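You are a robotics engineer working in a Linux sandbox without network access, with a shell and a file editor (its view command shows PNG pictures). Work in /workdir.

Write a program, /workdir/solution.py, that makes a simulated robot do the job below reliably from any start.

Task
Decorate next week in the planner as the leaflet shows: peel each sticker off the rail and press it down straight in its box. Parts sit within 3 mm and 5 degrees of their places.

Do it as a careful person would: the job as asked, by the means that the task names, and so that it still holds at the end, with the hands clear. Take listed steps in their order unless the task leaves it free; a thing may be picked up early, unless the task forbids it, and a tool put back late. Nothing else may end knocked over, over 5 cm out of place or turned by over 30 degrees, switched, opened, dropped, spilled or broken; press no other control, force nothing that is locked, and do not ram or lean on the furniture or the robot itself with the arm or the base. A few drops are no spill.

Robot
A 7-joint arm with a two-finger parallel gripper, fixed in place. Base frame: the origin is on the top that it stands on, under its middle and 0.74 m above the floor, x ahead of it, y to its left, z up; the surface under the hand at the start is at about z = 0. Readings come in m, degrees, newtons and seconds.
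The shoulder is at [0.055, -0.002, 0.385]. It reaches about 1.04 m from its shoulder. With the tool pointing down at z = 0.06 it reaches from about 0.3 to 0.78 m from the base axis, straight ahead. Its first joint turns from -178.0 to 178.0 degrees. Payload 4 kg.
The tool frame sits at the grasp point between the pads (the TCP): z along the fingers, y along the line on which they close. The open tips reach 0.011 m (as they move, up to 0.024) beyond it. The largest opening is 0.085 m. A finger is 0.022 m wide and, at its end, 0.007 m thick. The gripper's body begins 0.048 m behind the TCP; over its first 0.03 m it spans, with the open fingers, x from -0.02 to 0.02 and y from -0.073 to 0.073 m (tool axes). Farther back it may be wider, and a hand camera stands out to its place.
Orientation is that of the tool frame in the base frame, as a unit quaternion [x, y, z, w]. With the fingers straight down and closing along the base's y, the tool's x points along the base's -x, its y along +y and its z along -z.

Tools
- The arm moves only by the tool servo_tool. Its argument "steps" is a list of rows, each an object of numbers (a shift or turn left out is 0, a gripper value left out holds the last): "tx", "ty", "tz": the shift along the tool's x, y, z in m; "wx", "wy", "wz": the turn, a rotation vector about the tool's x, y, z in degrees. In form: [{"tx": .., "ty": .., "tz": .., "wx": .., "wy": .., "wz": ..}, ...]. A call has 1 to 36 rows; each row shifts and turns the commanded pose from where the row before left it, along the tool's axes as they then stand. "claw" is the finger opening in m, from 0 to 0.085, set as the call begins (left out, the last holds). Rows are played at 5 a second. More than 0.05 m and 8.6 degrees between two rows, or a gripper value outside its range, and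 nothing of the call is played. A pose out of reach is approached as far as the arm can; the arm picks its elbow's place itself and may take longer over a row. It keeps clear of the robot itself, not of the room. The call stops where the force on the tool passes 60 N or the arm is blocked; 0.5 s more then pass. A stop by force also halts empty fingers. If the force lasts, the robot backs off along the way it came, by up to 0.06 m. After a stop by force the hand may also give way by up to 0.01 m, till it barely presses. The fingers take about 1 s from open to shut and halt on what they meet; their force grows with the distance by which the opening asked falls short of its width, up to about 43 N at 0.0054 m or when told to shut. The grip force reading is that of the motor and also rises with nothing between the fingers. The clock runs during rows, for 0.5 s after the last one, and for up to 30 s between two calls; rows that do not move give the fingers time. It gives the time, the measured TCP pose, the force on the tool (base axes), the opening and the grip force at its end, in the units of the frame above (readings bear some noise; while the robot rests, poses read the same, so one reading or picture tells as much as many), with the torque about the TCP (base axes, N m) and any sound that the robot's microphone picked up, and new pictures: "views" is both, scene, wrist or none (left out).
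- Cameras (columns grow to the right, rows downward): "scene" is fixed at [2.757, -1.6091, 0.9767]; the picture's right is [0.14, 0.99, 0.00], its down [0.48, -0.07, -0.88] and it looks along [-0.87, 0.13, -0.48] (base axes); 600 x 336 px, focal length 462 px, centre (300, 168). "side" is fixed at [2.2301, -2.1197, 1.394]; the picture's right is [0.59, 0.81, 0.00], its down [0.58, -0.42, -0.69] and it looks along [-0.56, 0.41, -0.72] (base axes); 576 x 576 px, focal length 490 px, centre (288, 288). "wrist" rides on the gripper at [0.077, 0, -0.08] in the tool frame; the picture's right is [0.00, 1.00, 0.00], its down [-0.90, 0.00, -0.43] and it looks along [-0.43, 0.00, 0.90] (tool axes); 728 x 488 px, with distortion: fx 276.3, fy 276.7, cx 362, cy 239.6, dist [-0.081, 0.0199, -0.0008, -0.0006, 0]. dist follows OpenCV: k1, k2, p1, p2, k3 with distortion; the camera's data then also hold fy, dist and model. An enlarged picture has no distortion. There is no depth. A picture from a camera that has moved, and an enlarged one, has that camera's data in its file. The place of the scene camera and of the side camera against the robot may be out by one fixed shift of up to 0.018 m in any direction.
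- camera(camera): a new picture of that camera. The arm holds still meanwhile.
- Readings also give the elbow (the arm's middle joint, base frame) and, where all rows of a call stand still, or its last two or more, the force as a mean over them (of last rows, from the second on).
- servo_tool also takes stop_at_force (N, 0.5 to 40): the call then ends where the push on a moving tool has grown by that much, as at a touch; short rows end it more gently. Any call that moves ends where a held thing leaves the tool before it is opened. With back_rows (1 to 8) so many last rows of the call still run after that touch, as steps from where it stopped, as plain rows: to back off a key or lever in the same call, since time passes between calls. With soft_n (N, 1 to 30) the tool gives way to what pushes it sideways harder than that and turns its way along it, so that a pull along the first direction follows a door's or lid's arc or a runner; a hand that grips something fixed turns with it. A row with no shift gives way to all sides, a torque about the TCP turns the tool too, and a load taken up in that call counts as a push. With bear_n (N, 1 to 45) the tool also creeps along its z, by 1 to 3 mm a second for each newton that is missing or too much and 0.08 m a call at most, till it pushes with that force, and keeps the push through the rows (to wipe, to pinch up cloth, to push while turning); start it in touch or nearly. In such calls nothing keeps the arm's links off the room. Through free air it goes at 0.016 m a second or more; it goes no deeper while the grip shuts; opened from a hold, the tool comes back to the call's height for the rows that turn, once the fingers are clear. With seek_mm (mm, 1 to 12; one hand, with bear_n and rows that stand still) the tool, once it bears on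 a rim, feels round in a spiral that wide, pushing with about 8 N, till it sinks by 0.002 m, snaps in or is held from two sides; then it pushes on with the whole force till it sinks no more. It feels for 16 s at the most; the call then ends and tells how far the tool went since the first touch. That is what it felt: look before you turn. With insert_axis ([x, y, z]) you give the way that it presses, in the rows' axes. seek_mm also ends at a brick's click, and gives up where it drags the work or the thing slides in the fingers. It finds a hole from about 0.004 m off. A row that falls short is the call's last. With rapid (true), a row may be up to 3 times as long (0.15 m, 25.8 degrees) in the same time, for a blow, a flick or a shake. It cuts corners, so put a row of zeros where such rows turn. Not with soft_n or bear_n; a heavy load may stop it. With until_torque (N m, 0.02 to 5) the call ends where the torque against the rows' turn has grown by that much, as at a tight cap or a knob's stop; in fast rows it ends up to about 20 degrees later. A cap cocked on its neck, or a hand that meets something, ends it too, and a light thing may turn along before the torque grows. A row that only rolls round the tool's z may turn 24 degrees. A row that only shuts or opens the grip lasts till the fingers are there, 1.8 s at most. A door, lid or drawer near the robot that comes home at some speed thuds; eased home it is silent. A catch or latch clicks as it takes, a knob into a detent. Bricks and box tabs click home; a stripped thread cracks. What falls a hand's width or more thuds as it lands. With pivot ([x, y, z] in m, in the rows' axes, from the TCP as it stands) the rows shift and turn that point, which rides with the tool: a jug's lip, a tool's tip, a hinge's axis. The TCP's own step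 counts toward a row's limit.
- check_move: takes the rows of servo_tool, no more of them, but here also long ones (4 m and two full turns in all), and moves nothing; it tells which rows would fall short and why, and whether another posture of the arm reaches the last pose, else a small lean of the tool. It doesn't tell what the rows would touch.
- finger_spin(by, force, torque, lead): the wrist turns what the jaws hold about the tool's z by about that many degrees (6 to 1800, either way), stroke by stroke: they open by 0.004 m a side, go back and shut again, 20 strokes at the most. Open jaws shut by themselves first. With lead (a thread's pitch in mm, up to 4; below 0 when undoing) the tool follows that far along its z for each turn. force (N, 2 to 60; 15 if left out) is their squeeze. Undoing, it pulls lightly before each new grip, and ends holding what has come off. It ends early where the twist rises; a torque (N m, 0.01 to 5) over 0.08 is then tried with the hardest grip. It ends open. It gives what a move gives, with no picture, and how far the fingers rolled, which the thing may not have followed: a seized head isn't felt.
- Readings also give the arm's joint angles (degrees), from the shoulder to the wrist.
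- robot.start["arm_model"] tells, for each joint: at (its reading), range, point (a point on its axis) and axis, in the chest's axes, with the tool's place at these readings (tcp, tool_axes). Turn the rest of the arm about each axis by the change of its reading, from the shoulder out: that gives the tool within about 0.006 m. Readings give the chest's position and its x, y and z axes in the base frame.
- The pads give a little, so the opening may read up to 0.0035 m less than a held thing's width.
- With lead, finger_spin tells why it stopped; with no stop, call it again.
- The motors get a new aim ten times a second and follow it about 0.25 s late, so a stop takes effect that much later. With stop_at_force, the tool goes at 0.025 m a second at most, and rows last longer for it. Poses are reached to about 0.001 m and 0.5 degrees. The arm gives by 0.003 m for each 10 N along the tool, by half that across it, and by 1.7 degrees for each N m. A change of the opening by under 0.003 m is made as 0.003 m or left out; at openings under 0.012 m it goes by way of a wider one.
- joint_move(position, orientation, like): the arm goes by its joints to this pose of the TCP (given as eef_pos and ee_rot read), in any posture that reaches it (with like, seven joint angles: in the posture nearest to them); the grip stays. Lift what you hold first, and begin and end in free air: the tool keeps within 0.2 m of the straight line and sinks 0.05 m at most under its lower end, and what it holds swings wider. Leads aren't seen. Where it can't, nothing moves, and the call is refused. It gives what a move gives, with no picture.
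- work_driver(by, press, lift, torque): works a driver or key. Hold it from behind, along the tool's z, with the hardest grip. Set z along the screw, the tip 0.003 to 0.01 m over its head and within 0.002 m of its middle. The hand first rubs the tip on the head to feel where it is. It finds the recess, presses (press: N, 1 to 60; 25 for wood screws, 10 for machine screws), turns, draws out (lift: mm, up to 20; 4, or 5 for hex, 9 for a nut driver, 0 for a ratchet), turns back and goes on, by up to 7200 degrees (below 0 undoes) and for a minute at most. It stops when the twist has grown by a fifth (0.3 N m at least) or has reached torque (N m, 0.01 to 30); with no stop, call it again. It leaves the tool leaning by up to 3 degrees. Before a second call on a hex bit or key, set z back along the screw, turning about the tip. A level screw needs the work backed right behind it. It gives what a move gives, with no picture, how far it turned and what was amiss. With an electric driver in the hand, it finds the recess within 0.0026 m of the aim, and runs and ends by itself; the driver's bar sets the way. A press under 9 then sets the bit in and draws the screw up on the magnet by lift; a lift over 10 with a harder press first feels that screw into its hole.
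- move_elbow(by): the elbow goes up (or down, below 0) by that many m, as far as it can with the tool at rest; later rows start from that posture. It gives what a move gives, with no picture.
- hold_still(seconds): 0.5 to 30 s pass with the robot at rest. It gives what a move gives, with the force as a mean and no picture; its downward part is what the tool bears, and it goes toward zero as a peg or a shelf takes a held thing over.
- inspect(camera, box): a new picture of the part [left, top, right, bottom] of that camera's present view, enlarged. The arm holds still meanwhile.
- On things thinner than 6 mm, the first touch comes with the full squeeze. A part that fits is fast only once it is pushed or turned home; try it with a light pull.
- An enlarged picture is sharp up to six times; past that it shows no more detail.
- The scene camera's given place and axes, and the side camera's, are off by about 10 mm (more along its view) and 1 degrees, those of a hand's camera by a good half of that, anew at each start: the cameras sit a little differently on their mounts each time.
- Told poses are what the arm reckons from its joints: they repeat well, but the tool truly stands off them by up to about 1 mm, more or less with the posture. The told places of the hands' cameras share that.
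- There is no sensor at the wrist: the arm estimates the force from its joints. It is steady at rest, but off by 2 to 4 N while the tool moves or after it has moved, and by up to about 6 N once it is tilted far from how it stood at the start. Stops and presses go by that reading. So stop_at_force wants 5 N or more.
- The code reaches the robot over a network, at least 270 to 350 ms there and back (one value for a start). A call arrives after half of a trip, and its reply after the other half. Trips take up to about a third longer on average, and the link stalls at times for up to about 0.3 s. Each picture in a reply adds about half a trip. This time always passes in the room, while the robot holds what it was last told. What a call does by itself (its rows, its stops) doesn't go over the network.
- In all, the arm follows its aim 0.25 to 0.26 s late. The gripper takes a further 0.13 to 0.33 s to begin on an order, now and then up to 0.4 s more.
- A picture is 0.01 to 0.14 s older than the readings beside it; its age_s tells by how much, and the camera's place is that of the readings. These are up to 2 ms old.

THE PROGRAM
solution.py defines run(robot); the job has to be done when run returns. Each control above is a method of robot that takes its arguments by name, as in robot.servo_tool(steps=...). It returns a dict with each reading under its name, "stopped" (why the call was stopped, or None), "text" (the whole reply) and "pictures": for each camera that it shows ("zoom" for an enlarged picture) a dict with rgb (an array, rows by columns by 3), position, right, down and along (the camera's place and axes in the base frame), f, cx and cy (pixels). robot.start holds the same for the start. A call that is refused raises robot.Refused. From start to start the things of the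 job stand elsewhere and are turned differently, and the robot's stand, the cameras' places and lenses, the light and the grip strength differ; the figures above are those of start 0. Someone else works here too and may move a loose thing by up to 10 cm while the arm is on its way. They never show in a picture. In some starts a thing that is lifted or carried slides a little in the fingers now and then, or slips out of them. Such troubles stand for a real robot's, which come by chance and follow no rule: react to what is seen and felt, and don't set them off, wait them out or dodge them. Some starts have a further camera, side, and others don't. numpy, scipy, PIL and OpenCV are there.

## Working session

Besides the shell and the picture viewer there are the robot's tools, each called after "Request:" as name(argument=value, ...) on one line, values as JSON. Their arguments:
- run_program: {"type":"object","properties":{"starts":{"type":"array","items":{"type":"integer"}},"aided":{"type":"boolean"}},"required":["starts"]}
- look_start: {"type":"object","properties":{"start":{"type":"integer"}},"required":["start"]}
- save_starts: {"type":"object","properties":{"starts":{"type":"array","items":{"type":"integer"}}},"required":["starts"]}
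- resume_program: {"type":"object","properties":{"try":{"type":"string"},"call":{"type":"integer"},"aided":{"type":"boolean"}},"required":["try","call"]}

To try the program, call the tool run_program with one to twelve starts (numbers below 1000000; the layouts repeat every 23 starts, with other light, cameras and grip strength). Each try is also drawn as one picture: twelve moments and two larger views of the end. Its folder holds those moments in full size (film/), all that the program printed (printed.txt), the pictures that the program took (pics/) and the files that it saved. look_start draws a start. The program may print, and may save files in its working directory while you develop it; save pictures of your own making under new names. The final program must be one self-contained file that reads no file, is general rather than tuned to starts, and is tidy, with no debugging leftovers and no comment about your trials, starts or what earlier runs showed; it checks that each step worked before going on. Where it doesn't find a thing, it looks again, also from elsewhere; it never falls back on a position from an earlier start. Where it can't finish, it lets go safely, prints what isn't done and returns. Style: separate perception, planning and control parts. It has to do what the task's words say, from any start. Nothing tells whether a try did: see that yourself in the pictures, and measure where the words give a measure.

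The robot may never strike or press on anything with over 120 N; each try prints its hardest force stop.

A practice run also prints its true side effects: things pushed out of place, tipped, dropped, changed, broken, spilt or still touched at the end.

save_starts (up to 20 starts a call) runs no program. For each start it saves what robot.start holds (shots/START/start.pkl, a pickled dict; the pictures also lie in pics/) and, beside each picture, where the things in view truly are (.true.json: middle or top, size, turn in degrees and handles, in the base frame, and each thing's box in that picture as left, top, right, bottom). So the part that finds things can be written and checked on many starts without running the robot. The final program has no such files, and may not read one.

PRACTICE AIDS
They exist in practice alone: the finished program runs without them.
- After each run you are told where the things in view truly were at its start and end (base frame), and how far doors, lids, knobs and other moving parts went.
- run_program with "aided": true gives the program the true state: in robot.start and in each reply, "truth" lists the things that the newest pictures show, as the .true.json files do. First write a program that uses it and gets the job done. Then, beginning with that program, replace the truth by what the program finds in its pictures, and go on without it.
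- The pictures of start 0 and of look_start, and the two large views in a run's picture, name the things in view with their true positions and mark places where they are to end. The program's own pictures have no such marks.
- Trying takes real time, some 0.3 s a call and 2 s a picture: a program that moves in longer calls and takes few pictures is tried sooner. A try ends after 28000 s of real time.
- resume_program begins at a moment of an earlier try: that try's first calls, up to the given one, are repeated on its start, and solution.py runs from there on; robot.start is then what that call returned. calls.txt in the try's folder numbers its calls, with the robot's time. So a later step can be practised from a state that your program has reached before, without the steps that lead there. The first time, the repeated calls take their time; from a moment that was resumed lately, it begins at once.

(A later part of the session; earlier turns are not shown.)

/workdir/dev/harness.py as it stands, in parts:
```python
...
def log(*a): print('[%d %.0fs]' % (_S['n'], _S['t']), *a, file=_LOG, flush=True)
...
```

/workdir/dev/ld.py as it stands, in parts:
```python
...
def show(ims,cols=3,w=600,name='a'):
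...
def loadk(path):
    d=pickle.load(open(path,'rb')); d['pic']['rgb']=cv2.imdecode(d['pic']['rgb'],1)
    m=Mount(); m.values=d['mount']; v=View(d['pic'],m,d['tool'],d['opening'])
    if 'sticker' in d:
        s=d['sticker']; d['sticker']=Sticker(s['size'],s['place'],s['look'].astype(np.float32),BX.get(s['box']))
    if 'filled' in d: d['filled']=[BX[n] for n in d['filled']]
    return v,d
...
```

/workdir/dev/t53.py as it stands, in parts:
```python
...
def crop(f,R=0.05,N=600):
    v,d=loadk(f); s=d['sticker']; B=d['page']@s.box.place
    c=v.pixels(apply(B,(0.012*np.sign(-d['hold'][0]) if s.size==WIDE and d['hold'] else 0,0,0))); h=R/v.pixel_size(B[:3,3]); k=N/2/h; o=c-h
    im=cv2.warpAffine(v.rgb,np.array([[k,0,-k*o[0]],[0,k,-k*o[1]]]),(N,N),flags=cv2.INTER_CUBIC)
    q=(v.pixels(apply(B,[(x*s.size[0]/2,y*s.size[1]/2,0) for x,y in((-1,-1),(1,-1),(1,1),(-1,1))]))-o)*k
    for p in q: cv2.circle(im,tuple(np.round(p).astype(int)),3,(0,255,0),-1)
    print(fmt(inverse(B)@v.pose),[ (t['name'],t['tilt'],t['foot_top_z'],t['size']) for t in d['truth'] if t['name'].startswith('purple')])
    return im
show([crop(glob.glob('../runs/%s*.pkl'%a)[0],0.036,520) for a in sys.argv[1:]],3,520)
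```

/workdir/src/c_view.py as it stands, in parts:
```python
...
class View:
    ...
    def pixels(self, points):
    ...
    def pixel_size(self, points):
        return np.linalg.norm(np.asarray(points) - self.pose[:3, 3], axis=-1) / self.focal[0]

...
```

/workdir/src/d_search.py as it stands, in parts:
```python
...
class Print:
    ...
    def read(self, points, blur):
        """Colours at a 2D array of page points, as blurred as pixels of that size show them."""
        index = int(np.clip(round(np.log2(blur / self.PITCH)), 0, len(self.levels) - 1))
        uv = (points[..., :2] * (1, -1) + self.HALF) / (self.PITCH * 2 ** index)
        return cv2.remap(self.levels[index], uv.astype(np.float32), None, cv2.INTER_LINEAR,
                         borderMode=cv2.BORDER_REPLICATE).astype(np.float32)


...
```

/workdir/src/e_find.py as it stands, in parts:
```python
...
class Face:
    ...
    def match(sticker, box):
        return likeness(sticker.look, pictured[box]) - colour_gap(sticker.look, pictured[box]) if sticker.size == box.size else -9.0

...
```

```bash
cd /workdir; cat runs/034_start393/log.txt; cat runs/034_start393/mycalls.txt; cat runs/034_start393/calls.txt; python3 dev/sm.py 034 | cut -c1-220
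```

```text
[0 0s] guess 0.91 (343.7 385.3 20.0 | 42.0)
[0 0s] guess 0.71 (327.8 404.1 20.0 | 48.0)
[0 0s] guess 0.90 (286.8 376.4 20.0 | 48.0)
[1 1s] STOP servo_tool stopped in row 2: the arm was blocked (arm near the robot's body); the commanded pose is n [-0.1, -0.2, 0.1]
[1 1s] TEXT servo_tool stops so far: 1
[1 1s] TROUBLE something is in the arm's way
[2 4s] TEXT servo_tool stops so far: 1
[2 4s] end real 3
1 servo_tool 6 sim 1.3 at 0.4 took 0.9 cpu 0.7 [-0.0054, 0.46, 0.3024] [-0.1, -0.2, 0.1] 0.0852 stopped in row 2: the arm was blocked (arm near th
2 servo_tool 3 sim 3.6 at 1.4 took 1.3 cpu 0.7 [-0.0054, 0.4598, 0.3017] [-0.1, -0.1, 0.2] 0.04 
1 1.3 s servo_tool
2 3.6 s servo_tool
## 034_start119 survey calls [41 [] [487 987s] end real 7844
   yellow 0/0+35/68 S-0.3,1,0.4 o-0.3,1.5,0.4 o-0.3,1.5,0.4 L0,2,0.4 L0,2,0.4 TRUE-0.5,2.4,0
   black 0/18+35/68 S1,2,0.4 S1.8,1.5,-0.4 S0,1.2,0.4 o0,1.2,0.4 o0,1.5,-0.8 L0,0.7,0.4 L0,0.7,0.8 TRUE0.1,0.3,0
   red 0/38+35/68 S1.2,1.8,0.8 S0.4,1.7,-0.4 S1.2,0.3,-0.4 o1.2,0.3,-0.4 o1,2,0a191 0/38+35/68 S1,2.3,0 S0.7,1.5,0 o0.4,1.7,-0.4 o0.8,1.8,0a176 L0.8,1.5,0 L0.8,1.5,0 TRUE0.3,1.7,0
   pink 0/50+35/68 S0.3,1.7,-0.4a270 S1.5,1.2,-0.4a295 S1,0.5,-0.4 o1,0.5,0.4 o0.8,0.8,0a90?0.74 L0.7,0.3,0.4 L0.7,0.3,0.4 TRUE0.6,1.5,0
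   brown 0/60+35/68 S0.5,0.8,0a106 o-2.5,0.8,0a189 S-0.8,-1,0a105 o-3.2,-0.3,0.4a232 S-2,-1.5,0a130 <it does not stay in its box> 0/60+35/68 S0.5,-1,0a131 o0.5,-0.2,0a175 o0,0,0a11?-1.00 L0.2,-0.5,-0.4 L0,-0.5,-0.4 TRUE-
   purple -90/-8-35/56 S3.5,-0.4,-0.4 S-1,0.3,0.8 o-0.3,0.5,0.4 o-0.3,0.2,1.2 L-0.2,0.5,0.4 L-0.2,0.5,0.4 TRUE-1.6,-0.3,0
## 034_start167 survey calls [27 [] [409 825s] end real 4359
   blue 0/25+35/68 S0.2,1.5,0.4 S0.7,0.2,-0.4 o1,0,0.4 o0.8,0.5,-0.4 L1,0.2,-0.4 L1,0.2,-0.4 TRUE1,-0.3,0
   pink 0/30+35/68 S-1,4.7,0.4 S0,-0.7,0.4 S0,-0.5,0.4 o0,-0.2,0.4a234?0.76 L-0.2,-0.7,0.8 L-0.2,-0.7,0.8 TRUE-0.5,-0.3,1
   purple -90/-14-35/64 S-0.7,-0.3,0.4 o-0.7,-0.3,0.4 o-0.7,0.3,-0.4 L-0.7,0,0.4 L-0.5,-0.5,0 TRUE-0.3,-0.1,0
   orange -90/-8-35/64 S-1.3,1,0.4 S0.7,-0.8,1.6 o0.2,0.5,0.4 o0.2,1,-0.4 L0.2,1,0 L0.2,1,0 TRUE-0.2,0.9,0
## 034_start260 survey calls [26 [] [424 893s] end real 5368
   blue 0/-60-35/68 S-1,1.5,0a149 S-0.2,0,0a192 o-1.2,-0.2,-1.2a226 o0,0,0a23?-1.00 L-0.7,-0.2,-0.4 L-0.7,-0.2,-0.4 TRUE-1,-0.3,-1
   green 0/-30-35/68 S0.6,1.7,0 S0.3,0.7,-0.4 o0,0.5,-0.8 o0.2,0.8,0a206 L0.2,0.5,-0.8 L0,0.5,-0.8 TRUE0,0.7,-1
   black 0/-15-35/68 S0.5,1.5,-0.4 S0,0,-0.4 o0,0,-0.4 o-0.2,-0.2,-1.2 L0,-0.7,-0.4 L0,-0.7,-0.4 TRUE0,-1.3,0
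   red 0/-8-35/68 S0.5,-0.3,0.4 o0.3,-0.3,-0.4 o0.5,-0.3,0.4 L0,2,0.4 L0,2,0.4 TRUE-0.5,2.7,0
   brown 0/-15-35/68 S0.2,1.5,-0.4 S0.4,1.7,-0.4 S-0.3,0.7,0.4 o-1,-1,0.4 o-0.7,-1,0.4 L-0.7,-0.8,0.4 L-1,-0.8,0.4 TRUE-0.5,-1.3,0
   purple 90/8+35/64 S1.7,-1.3,-0.8 S-0.7,0.5,0.8 o-0.7,0,-0.4 o-0.7,0,-0.4 L-0.7,0.5,0.4 L-0.7,0.5,0.4 TRUE-0.2,-0.1,0
   orange 90/14+35/50 S0.5,0,1.6 o0.8,0.7,-0.4 o0.8,0.7,-0.4 L1,0.5,-0.4 L1,0.5,-0.4 TRUE0.8,0.9,-1
## 034_start393 survey calls [2 ["TROUBLE something is in the arm's way"] [2 4s] end real 3
## 034_start933 survey calls [26 [] [434 954s] end real 7382
   blue 0/38+35/68 <STOP row 4: the held thing l> S-0.2,0,-0.4 o0.3,-0.7,0.4 o0.2,-0.8,0a125 L0.3,-0.7,0.4 L0.3,-0.7,0.4 TRUE0,-1.3,0
   green 0/15+35/68 S0.8,0.5,0 o1.5,0.8,0 o1.5,0.8,0 L1.8,0.5,0 L1.8,0.5,0 TRUE2,0.7,0
   pink 0/45+35/68 S0,1.7,-0.4a298 S1,1.2,-0.4 o1,1.2,-0.4 o1.2,1.5,0a121 L1,0.8,0.4 L1,0.8,0.4 TRUE0.5,0.7,0
   brown 0/55+35/68 S0.2,4.5,0a134 S0.8,-0.5,0a181 o0.5,-0.5,-0.4 o0,0,0a30?-1.00 L0.3,-0.5,0.4 L0.3,-0.7,0.4 TRUE0.5,-1.3,0
   purple -90/-14-35/56 S-1.7,0.3,-0.4 S0.2,-0.5,1.2 o0.2,-0.2,0.8 o0.2,0,0.4 L0.2,0,0.4 L0.2,0,0.4 TRUE-0.2,-0.1,0
   orange -90/-8-35/64 S1.5,1.7,-0.4 S0.7,0.5,0.8 o0.7,0.2,1.2 o0.7,0.2,1.2 L0.2,0.8,0.8 L0.2,0.8,0.8 TRUE0.8,0.9,1
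## 034_start2317 survey calls [24 [] [476 966s] end real 2544
   blue 0/45+35/68 S-0.3,2.7,0.4a254 S-0.2,1.5,-0.4a297 o-0.2,1.5,-0.4 o0,1.5,0a105 L-0.2,1.2,-0.4 L-0.2,1.2,-0.4 TRUE-0.3,0.6,0
   green 0/15+35/68 S-0.6,1.5,-0.4 S-0.2,1.5,0.4 o0,1.2,0.4 o0.2,1.5,0.8 L0,1.2,0.4 L0,1.2,0.4 TRUE-0.1,2,0
   black 0/18+35/68 S-1.2,2,0.8 S-0.5,1.2,0.8 o0,1.5,0.4 o-0.2,1.7,-0.8a274 L-0.2,0.5,-0.4 L-0.2,0.5,-0.4 TRUE0.1,0.3,0
   teal 0/15+35/68 S0.2,2.2,0.4 S0,1.7,-0.4 S0.2,0.7,-0.4 o0,1,-0.8 o0.3,1.2,-0.4 L0,0.7,-0.4 L0,1,-0.4 TRUE0.5,0.8,0 z20. 22.
   red 0/38+35/68 S-1,2,-0.4 S0.7,2,0 S1.3,1.2,0 o1.3,1.2,0 o1.2,1,0a195 L1.3,0.7,-0.4 L1.3,0.7,-0.4 TRUE1.7,0.3,0
   pink 0/50+35/68 S-0.5,1.7,-0.4a256 S-0.2,1.2,-0.8a280 o1.2,0,0.4 o1.2,0.2,0a66?0.74 L1,0,0.4 L1,-0.2,0.4 TRUE0.6,0,0
   brown 0/60+35/68 <it is not where it was on th>
   brown 0/60+35/68 S1,1.5,0a113 S0.8,1,0a145 o1,1,0a174 o0,0,0a0?-1.00 L0.8,1,-0.4 L0.8,1,-0.4 TRUE1.5,0.8,0
   purple -90/-14-35/50 S0.8,-1.2,1.2 o-0.3,-0.5,0.4 o-0.3,-0.5,0.4 L-0.2,-0.5,0.4 L-0.2,-0.5,0.4 TRUE0,-0.6,0
   orange -90/-8-35/64 S-2,0.2,0.4 S0.2,-0.7,-0.8 o0,-1,-0.4 o0,-0.7,-0.8 L-0.3,-0.7,-0.4 L-0.3,-0.7,-0.4 TRUE-0.2,-1.3,0
## 034_start23009 survey calls [25 [] [442 920s] end real 3835
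   blue 0/-60-35/68 S-1.7,-0.1,-0.4a247 S0,0,0.8a283 o-0.2,0,0.4 o-0.2,0,0a74 L0,-0.2,0 L-0.2,-0.5,0 TRUE-1,-1.3,0
   yellow 0/-55-35/68 S-0.2,1.7,0.4a238 S-0.3,1.5,1.2a260 o-0.2,1.5,0.8 o-0.5,1.8,0a127 L-0.5,1.7,0.4 L-0.5,1.7,0.4 TRUE-1,1.7,0
   teal 0/-30-35/68 S1.5,-1.3,-0.4 S0.5,1.2,0.4 o0.5,1,0.4 o0.2,1.2,0a216 L0.3,0.7,-0.4 L0.3,0.7,-0.4 TRUE0.5,0.7,0
   red 0/-8-35/68 S1,-0.3,-0.4 o1.2,2,0.8 S1.2,2,0.8 S1.2,2,0.8 <it does not stay in its box> L1,2.3,0.4 L1,2.3,0.4 TRUE1.5,1.7,0
   purple 90/8+35/64 S1.2,1,0.4 S0,0.7,-0.4 o-0.3,0.5,-0.4 o-0.3,0.5,-0.4 L0,0.5,-0.8 L0,0.5,-0.8 TRUE-0.2,-0.1,-1
   orange 90/8+35/56 S-1.2,0.5,-0.4 o-5.8,1,0.4 S3.5,0.5,0.4 S0.7,-0.8,-0.4 o0.7,-0.8,-0.4 o0.5,-1,-0.4 L0.8,-1,0 L0.8,-1,0 TRUE0.8,-1.1,0
## 034_start46020 survey calls [32 [] [418 907s] end real 6052
   green 0/0+35/68 <STOP row 5: the held thing l> S-0.2,0.2,0 o0,0.2,0.4 o-0.3,0.7,0.4 L0,0.5,0.4 L0,0.5,0.4 TRUE0,-0.3,0
   red 0/30+35/68 S-1,2,0.4 S0.8,1.7,-0.4 S0.5,-0.2,-0.8 o-0.2,1,0 o-0.2,1,0 L-0.2,1,0 L-0.2,1,0 TRUE0.5,0.7,0
   brown 0/50+35/68 S0.2,1.5,0a170 S0.2,0,-0.4a231 o0,-0.2,-0.4 o0.2,-0.5,0a73 L-0.2,-0.5,-0.4 L-0.2,-0.5,-0.4 TRUE-0.5,-1.3,0
   purple -90/-14-26/56 S1.2,-0.2,0.8 o1,0.5,0.4 o1.2,0.5,0.4 L1,0.5,0.4 L1,0.8,0.4 TRUE0.8,0.9,0
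   orange -90/-8-35/64 S0.5,0.7,0.4 o0.5,1,-0.4 o0.5,0.7,0.4 L0.2,1,0 L0.2,0.8,0 TRUE-0.3,0.9,0
```

```bash
cd /workdir/dev; cat > t63.py <<'E'
import glob,re,collections,numpy as np,sys
np.set_printoptions(precision=2,suppress=True,linewidth=170)
rows=[]
for d in sorted(sum([glob.glob('/workdir/runs/%s*'%a) for a in sys.argv[1:]],[])):
    cur=None
    for l in open(d+'/log.txt'):
        if '=====' in l: cur=dict(run=d[14:],name=l.split()[3],ev=[]); rows.append(cur)
        if cur is None: continue
        m=re.search(r'plan (-?\d+)/(-?\d+) side (\S+) tilts (\d+)/(\d+)',l)
        if m: cur.update(h=int(m[1]),skew=int(m[2]),pick=int(m[4]),lay=int(m[5]))
        m=re.search(r'\] (seat\d+|lies) (\S+) \((\S+) (\S+) \S+ \| (\S+)\)',l)
        if m and float(m[2])>0:
            x,y=float(m[3]),float(m[4]); a=np.radians(cur['h']); cur['ev'].append((m[1],np.array([x*np.cos(a)+y*np.sin(a),-x*np.sin(a)+y*np.cos(a),float(m[5])])))
rows=[r for r in rows if r['ev']]
for wide in (0,1):
    R=[r for r in rows if bool(r['h'])==wide]
    F=np.array([r['ev'][0][1] for r in R]); print('wide',wide,len(R),'first',F.mean(0),F.std(0),np.median(F,0))
    if not wide:
        for lo,hi in ((0,10),(10,26),(26,46),(46,61)):
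            q=np.array([r['ev'][0][1]*(np.sign(r['skew'] or 1),1,np.sign(r['skew'] or 1)) for r in R if lo<=abs(r['skew'])<hi]); print('   skew',lo,hi,len(q),q.mean(0),q.std(0))
    P=np.array([np.r_[a[1],b[1]] for r in R for a,b in zip(r['ev'],r['ev'][1:]) if a[0]=='seat0'==b[0]])
    print('  reseat',len(P),'before',P[:,:3].mean(0),'after',P[:,3:].mean(0),P[:,3:].std(0),[np.polyfit(P[:,i],P[:,3+i],1) for i in (0,1)])
    D=[]
    for r in R:
        L=[e for t,e in r['ev'] if t=='lies']; S=[e for t,e in r['ev'] if t=='seat0']
        if L: D.append(np.r_[L[-1]-S[-1],L[-1]])
    D=np.array(D); print('  L-S',D[:,:3].mean(0),D[:,:3].std(0),'y pct',np.percentile(D[:,1],[0,5,50,95,100]),'L',D[:,3:].mean(0),D[:,3:].std(0),'dist',np.percentile(np.hypot(D[:,3],D[:,4]),[50,90,100]))
    print('  seats',collections.Counter(sum(t=='seat0' for t,e in r['ev']) for r in R))
E
python3 t63.py 034; cd ..; awk '/=====/{p=($0~/red/)} p' runs/034_start119/log.txt | cut -c1-190;  awk '/=====/{p=($0~/red/)} p' runs/034_start23009/log.txt | cut -c1-190; awk '/=====/{p=($0~/red/)} p' runs/034_start260/log.txt | cut -c1-190; awk '/=====/{p=($0~/teal/)} p' runs/034_start2317/log.txt | cut -c1-230
```

```text
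wide 0 56 first [-0.01  0.88  0.01] [0.68 1.2  0.4 ] [0.  0.9 0. ]
   skew 0 10 15 [-0.27  0.07 -0.03] [0.45 0.74 0.4 ]
   skew 10 26 15 [0.09 0.96 0.24] [0.58 0.95 0.38]
   skew 26 46 16 [-0.18  1.17  0.12] [0.81 1.37 0.39]
   skew 46 61 10 [ 0.46  1.48 -0.08] [0.59 1.2  0.24]
  reseat 34 before [ 0.13  1.62 -0.01] after [ 0.43  0.82 -0.05] [0.57 0.82 0.48] [array([0.24, 0.4 ]), array([0.09, 0.67])]
  L-S [-0.04 -0.06  0.06] [0.44 0.61 0.53] y pct [-1.5  -0.7  -0.05  1.05  2.3 ] L [0.09 0.37 0.08] [0.58 0.85 0.45] dist [0.86 1.67 2.51]
  seats Counter({1: 31, 2: 15, 3: 8, 5: 1, 4: 1})
wide 1 13 first [-0.12 -0.03  0.25] [0.83 1.57 0.68] [ 0.  -0.5  0.4]
  reseat 8 before [-0.32 -0.8  -0.05] after [0.2  0.1  0.45] [0.59 0.61 0.81] [array([-0.03,  0.19]), array([-0.06,  0.05])]
  L-S [-0.33 -0.2  -0.52] [0.56 0.42 0.65] y pct [-1.   -0.7  -0.2   0.44  0.8 ] L [-0.13 -0.04  0.09] [0.66 0.53 0.42] dist [0.82 1.25 1.28]
  seats Counter({2: 7, 1: 5, 3: 1})
[233 474s] ===== red real 1999
[233 474s] plan 0/38 side 1 tilts 35/68 [ -2.  71.   0.  68. -70.  72.  69.]
[236 479s] on rail (1.6 -0.3 0.0 | 0.3)
[241 490s] still True 0.96 261
[243 493s] still True 0.97 975
[246 502s] peeled gap 0.0003
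[251 509s] seat0 0.98 (1.2 1.8 0.0 | 0.8) a363 T(1.3 5.2 6.7 | -0.0) t5 pg (-0.3 -0.4 0.4 | 0.0) 0.95 lag 0.1 
[255 517s] seat0 0.98 (0.4 1.7 0.0 | -0.4) a404 T(0.8 4.5 6.6 | -0.0) t0 pg (-0.3 0.1 0.5 | 0.0) 0.96 lag 1.1 
[259 525s] seat0 0.97 (1.2 0.3 0.0 | -0.4) a429 T(1.4 3.7 7.0 | -1.0) t0 pg (-0.2 -0.0 0.2 | -0.1) 0.97 lag 0.9 
[262 529s] seat4 0.97 (1.2 0.3 0.0 | -0.4) a538 T(0.9 -0.2 3.7 | -1.0) t0 pg (-0.2 0.3 0.4 | 0.0) 0.94 lag 5.5 
[264 532s] seat13 0.98 (1.0 2.0 0.0 | 0.0) a191 T(1.5 0.8 3.8 | -0.0) t11 pg (0.1 -0.3 0.3 | -0.0) 0.90 lag 2.0 
[269 541s] REFUSED joint_move it found no way there; nothing moved
[272 547s] guess 0.83 (682.3 121.2 20.0 | 42.0)
[272 547s]  planner (685.8 120.3 21.4 | 45.1) 111
[272 547s] spot (685.8 120.3 21.4 | 45.1) true (688.0 119.0 20.0 | 45.0)
[272 547s] rail at (1.0 1.0 0.0 | -0.0) 0.94
[274 551s]  planner (686.3 120.0 21.0 | 45.1) 118
[274 551s] plan 0/38 side 1 tilts 35/68 [  3.  68.   0.  53. -52.  54.  64.]
[275 551s] REFUSED joint_move it found no way there; nothing moved
[282 565s] seat0 0.98 (1.0 2.3 0.0 | 0.0) a365 T(0.6 6.0 6.6 | -0.0) t0 pg (0.1 -0.4 0.6 | 0.0) 0.95 lag 0.4 
[286 573s] seat0 0.98 (0.7 1.5 0.0 | 0.0) a393 T(0.6 4.5 6.6 | -0.0) t0 pg (-0.0 -0.2 0.5 | 0.0) 0.95 lag 0.6 
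[289 578s] seat5 0.98 (0.4 1.7 0.0 | -0.4) a458 T(0.8 1.5 3.8 | -0.0) t0 pg (-0.2 0.1 0.4 | -0.0) 0.93 lag 4.4 
[291 580s] seat12 0.98 (0.8 1.8 0.0 | 0.0) a176 T(0.9 1.6 3.7 | -0.0) t0 pg (-0.0 -0.1 0.4 | 0.0) 0.91 lag 2.0 
[298 594s] lies 0.97 (0.8 1.5 0.0 | 0.0) a1803 T(1.0 0.2 -0.7 | -0.0) t0 pg (-0.1 0.0 -0.2 | -0.0) 0.98 lag 0.4 TRUE (0.3 1.7 0.0 | -0.0) tilt 0 z [20. 21.]
[307 617s] lies 0.97 (0.8 1.5 0.0 | 0.0) a1803 T(0.7 0.2 -0.7 | -0.1) t0 pg (0.3 -0.1 -0.2 | 0.0) 0.98 lag -0.5 TRUE (0.3 1.7 0.0 | -0.0) tilt 0 z [20. 20.]
[307 617s] presses 2.3/5.8/5 1.6/5.1/5 -0.8/6.9/6 -1.2/6.5/8 -0.8/6.9/8 -0.9/6.8/7 -0.9/6.8/6 -0.9/6.8/6
[231 465s] ===== red real 2319
[231 465s] plan 0/-8 side -1 tilts 35/68 [ 58.  71.  -0.  59.  33.  96. -65.]
[234 472s] on rail (1.8 2.3 0.0 | 0.0)
[237 478s] still True 0.93 1539
[239 481s] still True 0.94 1375
[242 489s] peeled gap 0.0004
[244 491s] track (0.8 1.8 0.2 | 0.0) 0.96
[247 497s] seat0 0.97 (1.0 -0.3 0.0 | -0.4) a601 T(0.6 5.7 7.7 | 0.4) t1 pg (-0.1 0.2 0.1 | 0.0) 0.97 lag 0.2 
[250 501s] seat5 0.98 (1.2 2.0 0.0 | 0.8) a613 T(0.6 3.9 -0.3 | 0.4) t0 pg (0.0 -0.2 0.1 | -0.0) 0.97 lag 4.0 
[256 512s] seat0 0.97 (1.2 2.0 0.0 | 0.8) a644 T(0.8 3.7 -0.4 | 0.4) t0 pg (-0.2 0.1 0.2 | -0.0) 0.97 lag -0.1 
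[260 520s] seat0 0.97 (1.2 2.0 0.0 | 0.8) a656 T(0.7 3.7 -0.3 | 0.4) t0 pg (-0.2 0.1 0.1 | 0.0) 0.98 lag 0.1 
[263 528s] TROUBLE it does not stay in its box
[267 538s] lies 0.97 (1.0 2.3 0.0 | 0.4) a1803 T(1.4 4.1 -0.2 | 0.4) t0 pg (-0.7 -0.4 0.0 | -0.0) 0.96 lag 0.1 TRUE (0.5 2.7 0.0 | 0.0) tilt 0 z [20. 20.]
[276 560s] lies 0.97 (1.0 2.3 0.0 | 0.4) a1803 T(1.6 3.4 -0.2 | 0.5) t0 pg (-0.2 -0.3 0.0 | -0.0) 0.97 lag 0.2 TRUE (1.5 1.7 0.0 | 0.0) tilt 0 z [20. 20.]
[276 560s] presses 1.4/4.9/9 -0.5/7.2/15 -0.6/7.1/14 -0.5/7.2/15 -0.7/7.0/15 -0.7/7.0/15 -0.7/7.0/14
[229 468s] ===== red real 1364
[229 468s] plan 0/-8 side -1 tilts 35/68 [ 58.  70.   0.  60.  33.  96. -65.]
[232 474s] on rail (1.9 1.0 0.0 | 0.6)
[235 480s] still True 0.94 1482
[237 484s] still True 0.94 1322
[240 492s] peeled gap 0.0004
[245 500s] seat0 0.96 (0.5 -0.3 0.0 | 0.4) a542 T(1.5 4.6 8.2 | -0.0) t10 pg (0.0 0.2 0.3 | 0.0) 0.98 lag -0.4 
[248 504s] seat5 0.97 (0.3 -0.3 0.0 | -0.4) a558 T(1.3 2.8 6.3 | 0.0) t0 pg (0.2 -0.2 0.1 | -0.0) 0.98 lag 3.0 
[250 507s] seat13 0.96 (0.5 -0.3 0.0 | 0.4) a405 T(1.3 1.7 5.4 | 0.0) t0 pg (0.0 0.2 0.0 | -0.0) 0.98 lag 1.3 
[255 516s] lies 0.97 (-0.0 2.0 0.0 | 0.4) a1803 T(0.4 1.9 -0.6 | 0.0) t1 pg (-0.1 -0.3 0.1 | -0.0) 0.98 lag 0.5 TRUE (-0.5 1.7 0.0 | 0.0) tilt 1 z [20. 21.]
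[264 538s] lies 0.97 (-0.0 2.0 0.0 | 0.4) a1803 T(0.8 2.4 -0.6 | 0.1) t0 pg (-0.4 -0.5 0.0 | -0.0) 0.96 lag 0.4 TRUE (-0.5 2.7 0.0 | 0.0) tilt 0 z [20. 20.]
[264 538s] presses -1.0/2.5/7 -0.5/7.2/16 -0.4/7.3/17 -0.3/7.4/17 -0.5/7.2/17 -0.3/7.4/16 -0.4/7.3/17
[190 378s] ===== teal real 912
[190 378s] plan 0/15 side 1 tilts 35/68 [ -1.  76.   0.  45. -48.  93.  51.]
[193 384s] on rail (0.0 0.0 0.0 | 0.0)
[196 390s] still True 0.97 1355
[198 393s] still True 0.92 1258
[201 402s] peeled gap 0.0003
[206 409s] seat0 0.98 (0.2 2.2 0.0 | 0.4) a501 T(0.6 4.9 6.9 | 0.1) t8 pg (-0.1 -0.5 0.3 | 0.0) 0.96 lag 0.5 
[210 417s] seat0 0.97 (0.0 1.7 0.0 | -0.4) a521 T(1.4 4.0 5.8 | 0.1) t2 pg (-0.1 0.1 0.4 | 0.0) 0.97 lag 0.3 
[214 424s] seat0 0.95 (0.2 0.7 0.0 | -0.4) a546 T(1.4 2.7 6.0 | 0.1) t0 pg (-0.0 -0.2 0.2 | 0.0) 0.97 lag 0.6 
[217 428s] seat5 0.95 (0.0 1.0 0.0 | -0.8) a582 T(1.3 -0.1 2.8 | 0.0) t0 pg (0.1 -0.0 0.4 | 0.0) 0.98 lag 3.6 
[219 431s] seat13 0.95 (0.3 1.2 0.0 | -0.4) a389 T(1.5 -0.0 3.9 | 0.1) t5 pg (-0.2 -0.1 0.3 | -0.0) 0.97 lag 0.8 
[224 441s] lies 0.94 (0.0 0.7 0.0 | -0.4) a1803 T(1.9 -1.3 0.2 | 0.1) t5 pg (-0.4 -0.1 -0.1 | -0.0) 0.98 lag -0.4 TRUE (0.5 0.8 2.0 | -0.0) tilt 5 z [20. 23.]
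[233 463s] lies 0.94 (0.0 1.0 0.0 | -0.4) a1803 T(1.5 -1.3 -0.8 | 0.0) t5 pg (0.4 0.0 -0.0 | 0.1) 0.99 lag 0.5 TRUE (0.5 0.8 1.0 | -0.0) tilt 5 z [20. 22.]
[233 463s] presses 1.9/5.4/11 -1.3/6.4/15 -1.2/6.5/13 -0.5/7.2/15 -0.5/7.2/15 -0.1/7.6/16 -0.0/7.7/15
```

```bash
cd /workdir/dev; cat > t64.py <<'E'
exec(open('ld.py').read())
ims=[]
for fn in sys.argv[1:]:
    v,d=loadk(glob.glob('../runs/%s*.pkl'%fn)[0]); s=d['sticker']; P=d['page']@s.box.place
    c=v.pixels(P[:3,3]); r=0.05/v.pixel_size(P[:3,3])
    x0,y0=np.maximum(c-r,0).astype(int); x1,y1=(c+r).astype(int)
    ims.append(v.rgb[y0:y1,x0:x1])
    print(fn,[ (t['centre'],t['size'],t['tilt'],t['foot_top_z']) for t in d['truth'] if t.get('size') and np.linalg.norm(np.subtract(t['centre'],P[:3,3]))<0.015])
show(ims,cols=min(4,len(ims)),w=420)
E
python3 t64.py 034_start2317/214 034_start2317/217 034_start2317/219 034_start2317/224 034_start2317/233 034_start23009/247 034_start23009/250 034_start23009/256
```

```text
034_start2317/214 [([0.523, 0.052, 0.028], [0.038, 0.048, 0.0], 0, [0.02, 0.035])]
034_start2317/217 [([0.525, 0.05, 0.025], [0.038, 0.048, 0.0], 0, [0.02, 0.031])]
034_start2317/219 [([0.525, 0.05, 0.026], [0.038, 0.048, 0.0], 5, [0.02, 0.032])]
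034_start2317/224 [([0.526, 0.049, 0.022], [0.038, 0.048, 0.0], 5, [0.02, 0.023])]
034_start2317/233 [([0.526, 0.049, 0.021], [0.038, 0.048, 0.0], 5, [0.02, 0.022])]
034_start23009/247 [([0.365, 0.388, 0.028], [0.038, 0.048, 0.0], 1, [0.02, 0.035])]
034_start23009/250 [([0.365, 0.39, 0.02], [0.038, 0.048, 0.0], 0, [0.02, 0.02])]
034_start23009/256 [([0.365, 0.39, 0.02], [0.038, 0.048, 0.0], 0, [0.02, 0.02])]
```

View /workdir/pics/a.png

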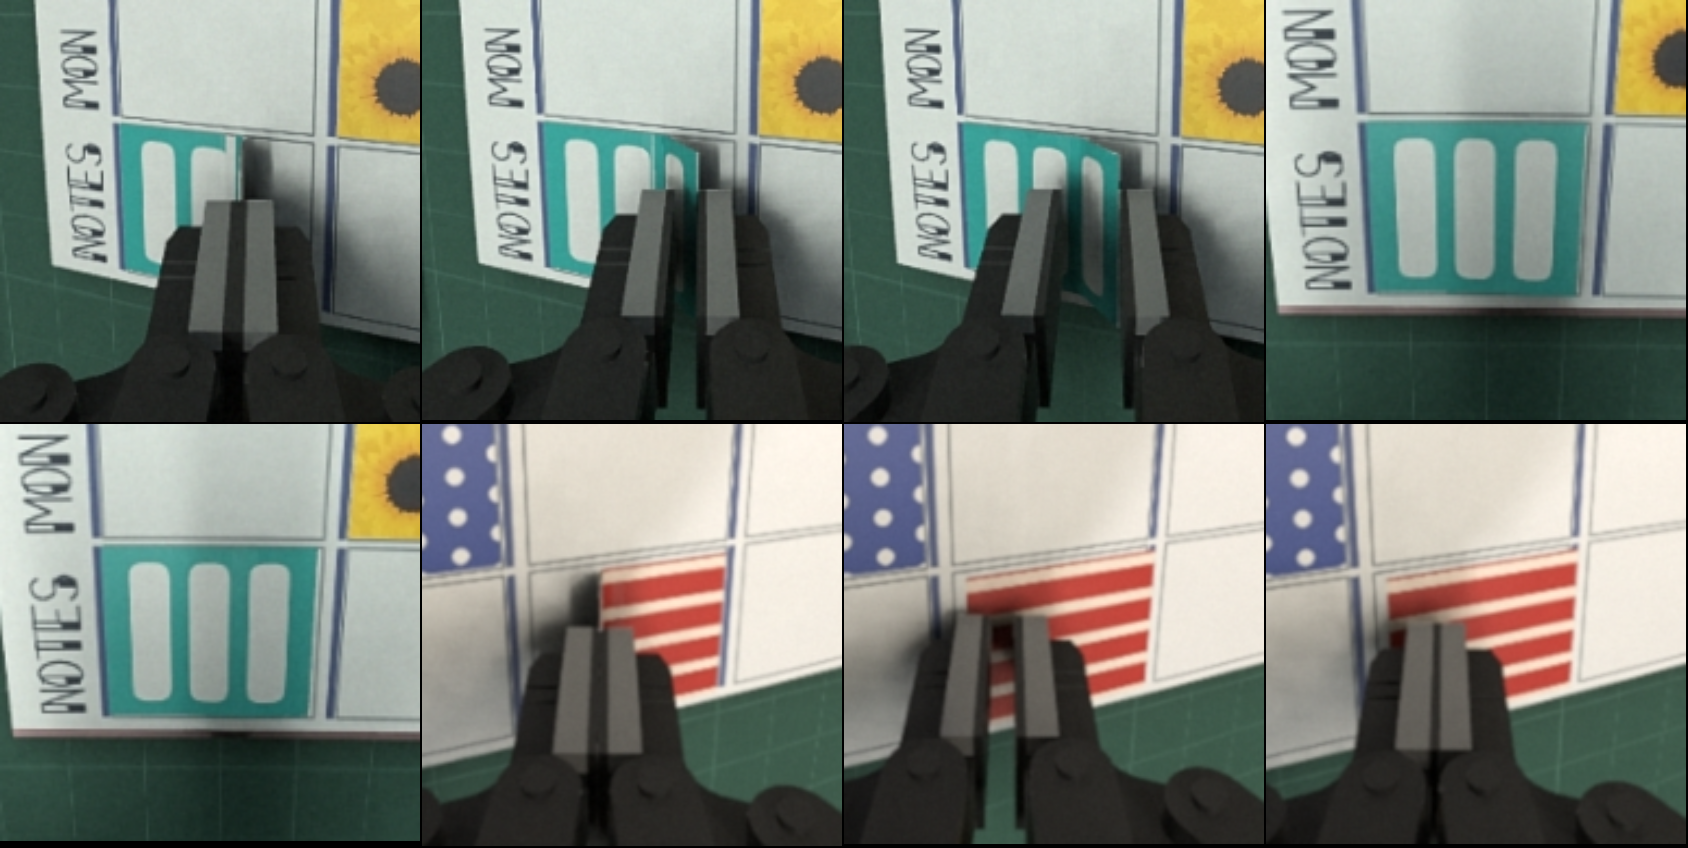

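```bash
cd /workdir/dev; cat > t65.py <<'E'
import glob,re,collections,numpy as np,sys
for run in sys.argv[1:]:
  rows=[]
  for d in sorted(glob.glob('/workdir/runs/%s*'%run)):
    cur=None
    for l in open(d+'/log.txt'):
        if '=====' in l: cur=dict(run=d[14:],name=l.split()[3],ev=[]); rows.append(cur)
        m=re.search(r'\] (seat\d+|lies) .* T\((\S+) (\S+) (\S+) .*\) t(\S+) ',l)
        if m: cur['ev'].append((m[1],float(m[5]),float(m[4]),re.search(r'z \[.*',l)))
  n=collections.Counter(); pl=collections.Counter()
  for r in rows:
    L=[e for e in r['ev'] if e[0]=='lies']
    if len(L)<2: continue
    n[L[-1][1]]+=1; pl[L[0][1]]+=1
    if L[-1][1]>0 or L[0][1]>2: print(r['run'],r['name'],[(e[0],e[1]) for e in r['ev'][-5:]],L[0][3][0],L[-1][3][0])
  print(run,'final',sorted(n.items()),'before dabs',sorted(pl.items()))
  for tag in ('seat[3-7]$','seat1.'):
    t=[e[1] for r in rows for e in r['ev'] if re.match(tag,e[0])]; print(tag,len(t),'0:',np.mean(np.array(t)==0).round(2),'1-7:',np.mean([0<x<8 for x in t]).round(2),'8+',np.mean(np.array(t)>=8).round(2))
E
python3 t65.py 029 030 034
```

```text
Traceback (most recent call last):
  File "/workdir/dev/t65.py", line 9, in <module>
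    if m: cur['ev'].append((m[1],float(m[5]),float(m[4]),re.search(r'z \[.*',l)))
                                 ~~~~~^^^^^^
ValueError: could not convert string to float: 'ilt'
```

```bash
cd /workdir; grep -h presses runs/034*/log.txt | awk '{print $4,$5,$6,$7,$8,$9,$10,$11,$12}' | shuf -n 14 --random-source=solution.py
```

```text
0.1/3.6/4 -0.9/6.8/10 -1.1/6.6/8 -0.8/6.9/10 -0.9/6.8/10 -1.0/6.7/11 -0.7/7.0/10  
-0.1/3.4/8 -0.8/6.9/17 -0.7/7.0/17 -0.7/7.0/16 -0.7/7.0/16 -0.8/6.9/16 -0.8/6.9/14  
-0.2/3.3/6 -0.4/7.3/16 -0.5/7.2/16 -0.3/7.4/18 -0.7/7.0/17 -0.5/7.2/17 -0.3/7.4/18  
1.8/5.3/7 -1.6/6.1/9 -1.7/6.0/8 -1.8/7.9/10 -1.7/6.0/7 -1.7/6.0/7 -1.7/6.0/7  
-1.0/2.5/5 -0.8/6.9/16 -0.8/6.9/16 -0.7/7.0/16 -0.6/7.1/16 -0.9/6.8/15 -0.8/6.9/16  
1.3/4.8/8 -0.7/7.0/13 -0.7/7.0/13 -0.5/7.2/13 -0.7/7.0/12 -0.5/7.2/13 -0.6/7.1/13  
0.5/4.0/7 -0.7/7.0/15 -0.6/7.1/14 -0.7/7.0/14 -0.8/6.9/14 -0.5/7.2/14 -0.5/7.2/14  
1.6/5.1/13 -0.7/7.0/13 -0.8/6.9/12 -0.8/6.9/11 -0.6/7.1/12 -0.6/7.1/12 -0.7/7.0/12  
0.3/3.8/7 -1.1/6.6/13 -0.9/6.8/14 -0.6/7.1/13 -0.8/6.9/14 -0.7/7.0/13 -0.9/6.8/14  
0.1/3.6/5 -0.4/7.3/14 -0.7/7.0/13 -0.5/7.2/14 -0.5/7.2/12 -0.4/7.3/13 -0.6/7.1/12  
0.6/4.1/8 -0.5/7.2/18 -0.7/7.0/17 -0.4/7.3/18 -0.7/7.0/17 -0.4/7.3/17 -0.5/7.2/18  
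2.9/6.4/12 -0.7/7.0/11 -0.8/6.9/12 -0.5/7.2/10 -0.8/6.9/11 -0.8/6.9/11 -0.7/7.0/11  
-0.6/2.9/7 -0.4/7.3/12 -0.8/6.9/12 -0.2/7.5/11 -0.4/7.3/13 -0.3/7.4/9 -0.4/7.3/11  
-0.2/3.3/5 -1.0/6.7/9 -1.0/6.7/9 -0.8/6.9/8 -1.0/6.7/10 -1.0/6.7/10 -1.0/6.7/8  
```

```bash
cd /workdir/dev; sed -i 's/\\) t(\\S+) /\\) t(\\d+) /; s/T\\((\\S+) (\\S+) (\\S+) \.\*\\)/T\\((\\S+) (\\S+) (\\S+) [^)]*\\)/' t65.py; python3 t65.py 029 030 034
```

```text
029_start1 yellow [('seat0', 0.0), ('seat5', 0.0), ('seat13', 8.0), ('lies', 8.0), ('lies', 8.0)] z [20. 25.] z [20. 23.]
029 final [(0.0, 53), (8.0, 1)] before dabs [(0.0, 43), (1.0, 10), (8.0, 1)]
seat[3-7]$ 58 0: 0.64 1-7: 0.19 8+ 0.17
seat1. 55 0: 0.13 1-7: 0.36 8+ 0.51
030_start4 black [('seat0', 0.0), ('seat5', 1.0), ('lies', 1.0), ('lies', 1.0), ('lies', 1.0)] z [20. 22.] z [20. 22.]
030 final [(0.0, 65), (1.0, 1)] before dabs [(0.0, 54), (1.0, 11), (2.0, 1)]
seat[3-7]$ 79 0: 0.34 1-7: 0.3 8+ 0.35
seat1. 65 0: 0.14 1-7: 0.18 8+ 0.68
034_start2317 teal [('seat0', 0.0), ('seat5', 0.0), ('seat13', 5.0), ('lies', 5.0), ('lies', 5.0)] z [20. 23.] z [20. 22.]
034_start933 black [('seat0', 1.0), ('seat5', 0.0), ('seat12', 0.0), ('lies', 3.0), ('lies', 0.0)] z [20. 24.] z [20. 20.]
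034 final [(0.0, 68), (5.0, 1)] before dabs [(0.0, 56), (1.0, 11), (3.0, 1), (5.0, 1)]
seat[3-7]$ 72 0: 0.88 1-7: 0.12 8+ 0.0
seat1. 69 0: 0.52 1-7: 0.09 8+ 0.39
```

```bash
cd /workdir; awk '/=====/{p=($0~/yellow/)} p' runs/029_start1/log.txt | cut -c1-200; sed -n '88,104p' runs/029_start1/mycalls.txt; sed -n '88,104p' runs/029_start1/calls.txt | tr '\n' ';'; awk '/=====/{p=($0~/black/)} p' runs/030_start4/log.txt | cut -c1-200
```

```text
[71 158s] ===== yellow real 314
[71 158s] plan 0/-50 side -1 tilts 35/68 [ 43.  80.   0.  49.  80.  67. -63.]
[74 162s] on rail (0.5 1.0 0.0 | 0.0)
[80 174s] still True 0.97 111
[82 177s] still True 0.85 1028
[85 186s] peeled gap 0.0004
[91 195s] seat0 0.96 (-1.7 -1.5 0.0 | 0.4) a337 T(0.8 3.5 7.0 | 0.1) t0 pg (-0.1 0.4 0.6 | -0.1) 0.95 lag 3.3 
[97 206s] seat0 0.97 (0.7 -0.0 0.0 | -0.4) a322 T(2.9 5.9 7.0 | -0.9) t0 pg (-0.1 -0.2 0.6 | -0.0) 0.96 lag 2.9 
[99 209s] seat5 0.96 (1.0 0.0 0.0 | 0.0) a196 T(2.9 5.0 6.0 | -0.9) t0 pg (-0.1 -0.1 0.6 | 0.0) 0.96 lag 2.6 
[101 212s] seat13 0.92 (0.8 0.2 0.0 | 0.0) a43 T(3.0 2.9 5.0 | -0.9) t8 pg (-0.0 0.0 0.6 | -0.0) 0.93 lag 2.9 
[109 228s] lies 0.94 (0.7 -0.3 0.0 | -0.8) a1803 T(2.5 1.0 1.5 | -0.9) t8 pg (0.5 -0.1 0.1 | -0.1) 0.97 lag 0.4 TRUE (0.0 -0.3 2.0 | -1.0) tilt 8 z [20. 25.]
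[118 250s] lies 0.94 (0.7 -0.0 0.0 | -0.8) a1803 T(2.7 1.3 0.5 | -0.9) t8 pg (-0.3 -0.3 0.1 | 0.0) 0.96 lag 1.0 TRUE (0.0 -0.3 1.0 | -1.0) tilt 8 z [20. 23.]
[118 250s] presses -0.2/3.3/4 -0.6/2.9/2 0.2/7.9/10 0.2/7.9/11 1.6/9.3/13 1.8/9.5/10 0.6/8.3/9 0.9/8.6/9
88 servo_tool 4 sim 190.1 at 364.2 took 5.9 cpu 20.6 [0.6472, 0.3942, 0.0776] [-1.7, 0.5, -0.7] 0.0004 
89 servo_tool 7 sim 192.4 at 370.1 took 7.3 cpu 20.6 [0.6465, 0.4117, 0.0578] [-1.5, -0.5, -0.8] 0.0004 
90 servo_tool 8 sim 194.8 at 377.4 took 13.3 cpu 20.6 [0.6475, 0.4137, 0.0479] [-1.7, -1.9, 3.7] 0.0004 
91 camera 0 sim 194.8 at 390.7 took 2.8 cpu 20.6 None None None 
92 servo_tool 3 sim 197.5 at 394.4 took 10.8 cpu 21.4 [0.6478, 0.4136, 0.0476] [-1.4, -1.9, 3.5] 0.0004 
93 servo_tool 12 sim 200.8 at 405.2 took 14.1 cpu 21.4 [0.6474, 0.4074, 0.0661] [-1.0, -0.7, -1.4] 0.0004 
94 camera 0 sim 200.8 at 419.3 took 2.6 cpu 21.4 None None None 
95 servo_tool 5 sim 203.4 at 422.2 took 9.8 cpu 21.7 [0.6457, 0.4102, 0.0573] [0.7, -1.4, 0.1] 0.0004 
96 servo_tool 8 sim 205.9 at 432.0 took 13.4 cpu 21.7 [0.6457, 0.4121, 0.0475] [-3.7, -1.7, 2.2] 0.0004 
97 camera 0 sim 205.9 at 445.4 took 3.1 cpu 21.7 None None None 
98 servo_tool 3 sim 209.1 at 449.1 took 11.9 cpu 22.4 [0.6457, 0.412, 0.0472] [-1.7, -0.1, -2.3] 0.0048 
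99 camera 0 sim 209.1 at 461.0 took 2.5 cpu 22.4 None None None 
100 servo_tool 3 sim 211.6 at 463.9 took 7.2 cpu 22.8 [0.6457, 0.412, 0.0475] [-1.8, 0.0, -2.2] 0.0127 
101 camera 0 sim 211.6 at 471.1 took 2.5 cpu 22.8 None None None 
102 servo_tool 9 sim 215.2 at 474.0 took 8.5 cpu 23.2 [0.6451, 0.4318, 0.0494] [-0.9, -1.3, -1.0] 0.0127 
103 servo_tool 2 sim 216.5 at 482.5 took 2.0 cpu 23.2 [0.6458, 0.4315, 0.1082] [-0.2, -2.2, -2.7] 0.0127 
104 servo_tool 3 sim 218.5 at 484.5 took 2.0 cpu 23.2 [0.6459, 0.4317, 0.108] [-0.2, -1.5, -2.7] 0.0 
88 190.1 s servo_tool;89 192.4 s servo_tool;90 194.8 s servo_tool;91 195.1 s camera;92 197.5 s servo_tool;93 200.8 s servo_tool;94 201.1 s camera;95 203.4 s servo_tool;96 205.9 s servo_tool;97 206.3 s camera;98 209.1 s servo_tool;99 209.4 s camera;100 211.6 s servo_tool;101 212.0 s camera;102 215.2 s servo_tool;103 216.5 s servo_tool;104 218.5 s servo_tool;[193 397s] ===== black real 1104
[193 397s] plan 0/18 side 1 tilts 35/68 [ -6.  70.   0.  63. -47.  86.  62.]
[196 403s] on rail (-0.5 -0.2 0.0 | 0.3)
[199 409s] still True 0.94 1132
[201 412s] still True 0.93 1152
[204 421s] peeled gap 0.0004
[211 431s] seat0 0.95 (-1.6 -1.7 0.0 | 0.0) a687 T(-1.9 5.5 6.3 | -0.6) t0 pg (-0.1 -0.5 0.3 | -0.0) 0.90 lag 0.1 
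[218 444s] seat0 0.95 (1.0 0.3 0.0 | 0.4) a581 T(0.5 7.6 6.0 | 0.4) t0 pg (-0.4 -0.2 0.6 | -0.0) 0.91 lag -0.1 
[220 447s] seat5 0.45 None a443 T(0.1 30.8 -1.0 | 2.4) t1 pg (-0.0 0.1 0.5 | 0.0) 0.80 lag 0.0 
[220 447s] TROUBLE it is not seen in its box
[225 461s] lies 0.29 None a1803 T(0.1 30.7 -0.5 | 2.5) t1 pg (-0.0 0.2 0.0 | -0.1) 0.86 lag -0.5 TRUE (0.8 27.8 1.0 | 2.0) tilt 1 z [20. 22.]
[225 461s] TROUBLE it is not seen in its box
[228 470s] guess 0.83 (689.3 118.5 20.0 | 48.0)
[228 470s]  planner (690.8 115.6 21.0 | 45.6) 112
[228 470s] spot (690.8 115.6 21.0 | 45.6) true (689.0 116.0 20.0 | 46.0)
[228 470s] rail at (3.8 2.9 0.0 | -0.6) 0.87
[230 475s]  planner (690.6 115.0 21.4 | 45.6) 117
[232 482s] lies 0.29 None a1803 T(0.2 30.5 -0.5 | 2.5) t1 pg (-0.2 -0.5 0.0 | -0.1) 0.86 lag -0.5 TRUE (0.8 27.8 1.0 | 2.0) tilt 1 z [20. 22.]
[232 482s] TROUBLE it is not seen in its box
[235 491s] guess 0.83 (689.0 118.6 20.0 | 48.0)
[235 491s]  planner (690.8 115.7 21.6 | 45.6) 75
[235 491s] spot (690.8 115.7 21.6 | 45.6) true (689.0 116.0 20.0 | 46.0)
[235 491s] rail at (3.9 3.3 0.0 | -0.6) 0.86
[237 496s]  planner (690.7 115.0 21.3 | 45.6) 106
[239 502s] lies 0.29 None a1803 T(-0.0 30.6 -0.4 | 2.5) t1 pg (0.0 -0.5 -0.0 | -0.1) 0.85 lag -0.2 TRUE (0.8 27.8 1.0 | 2.0) tilt 1 z [20. 22.]
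[239 502s] TROUBLE it is not seen in its box
```

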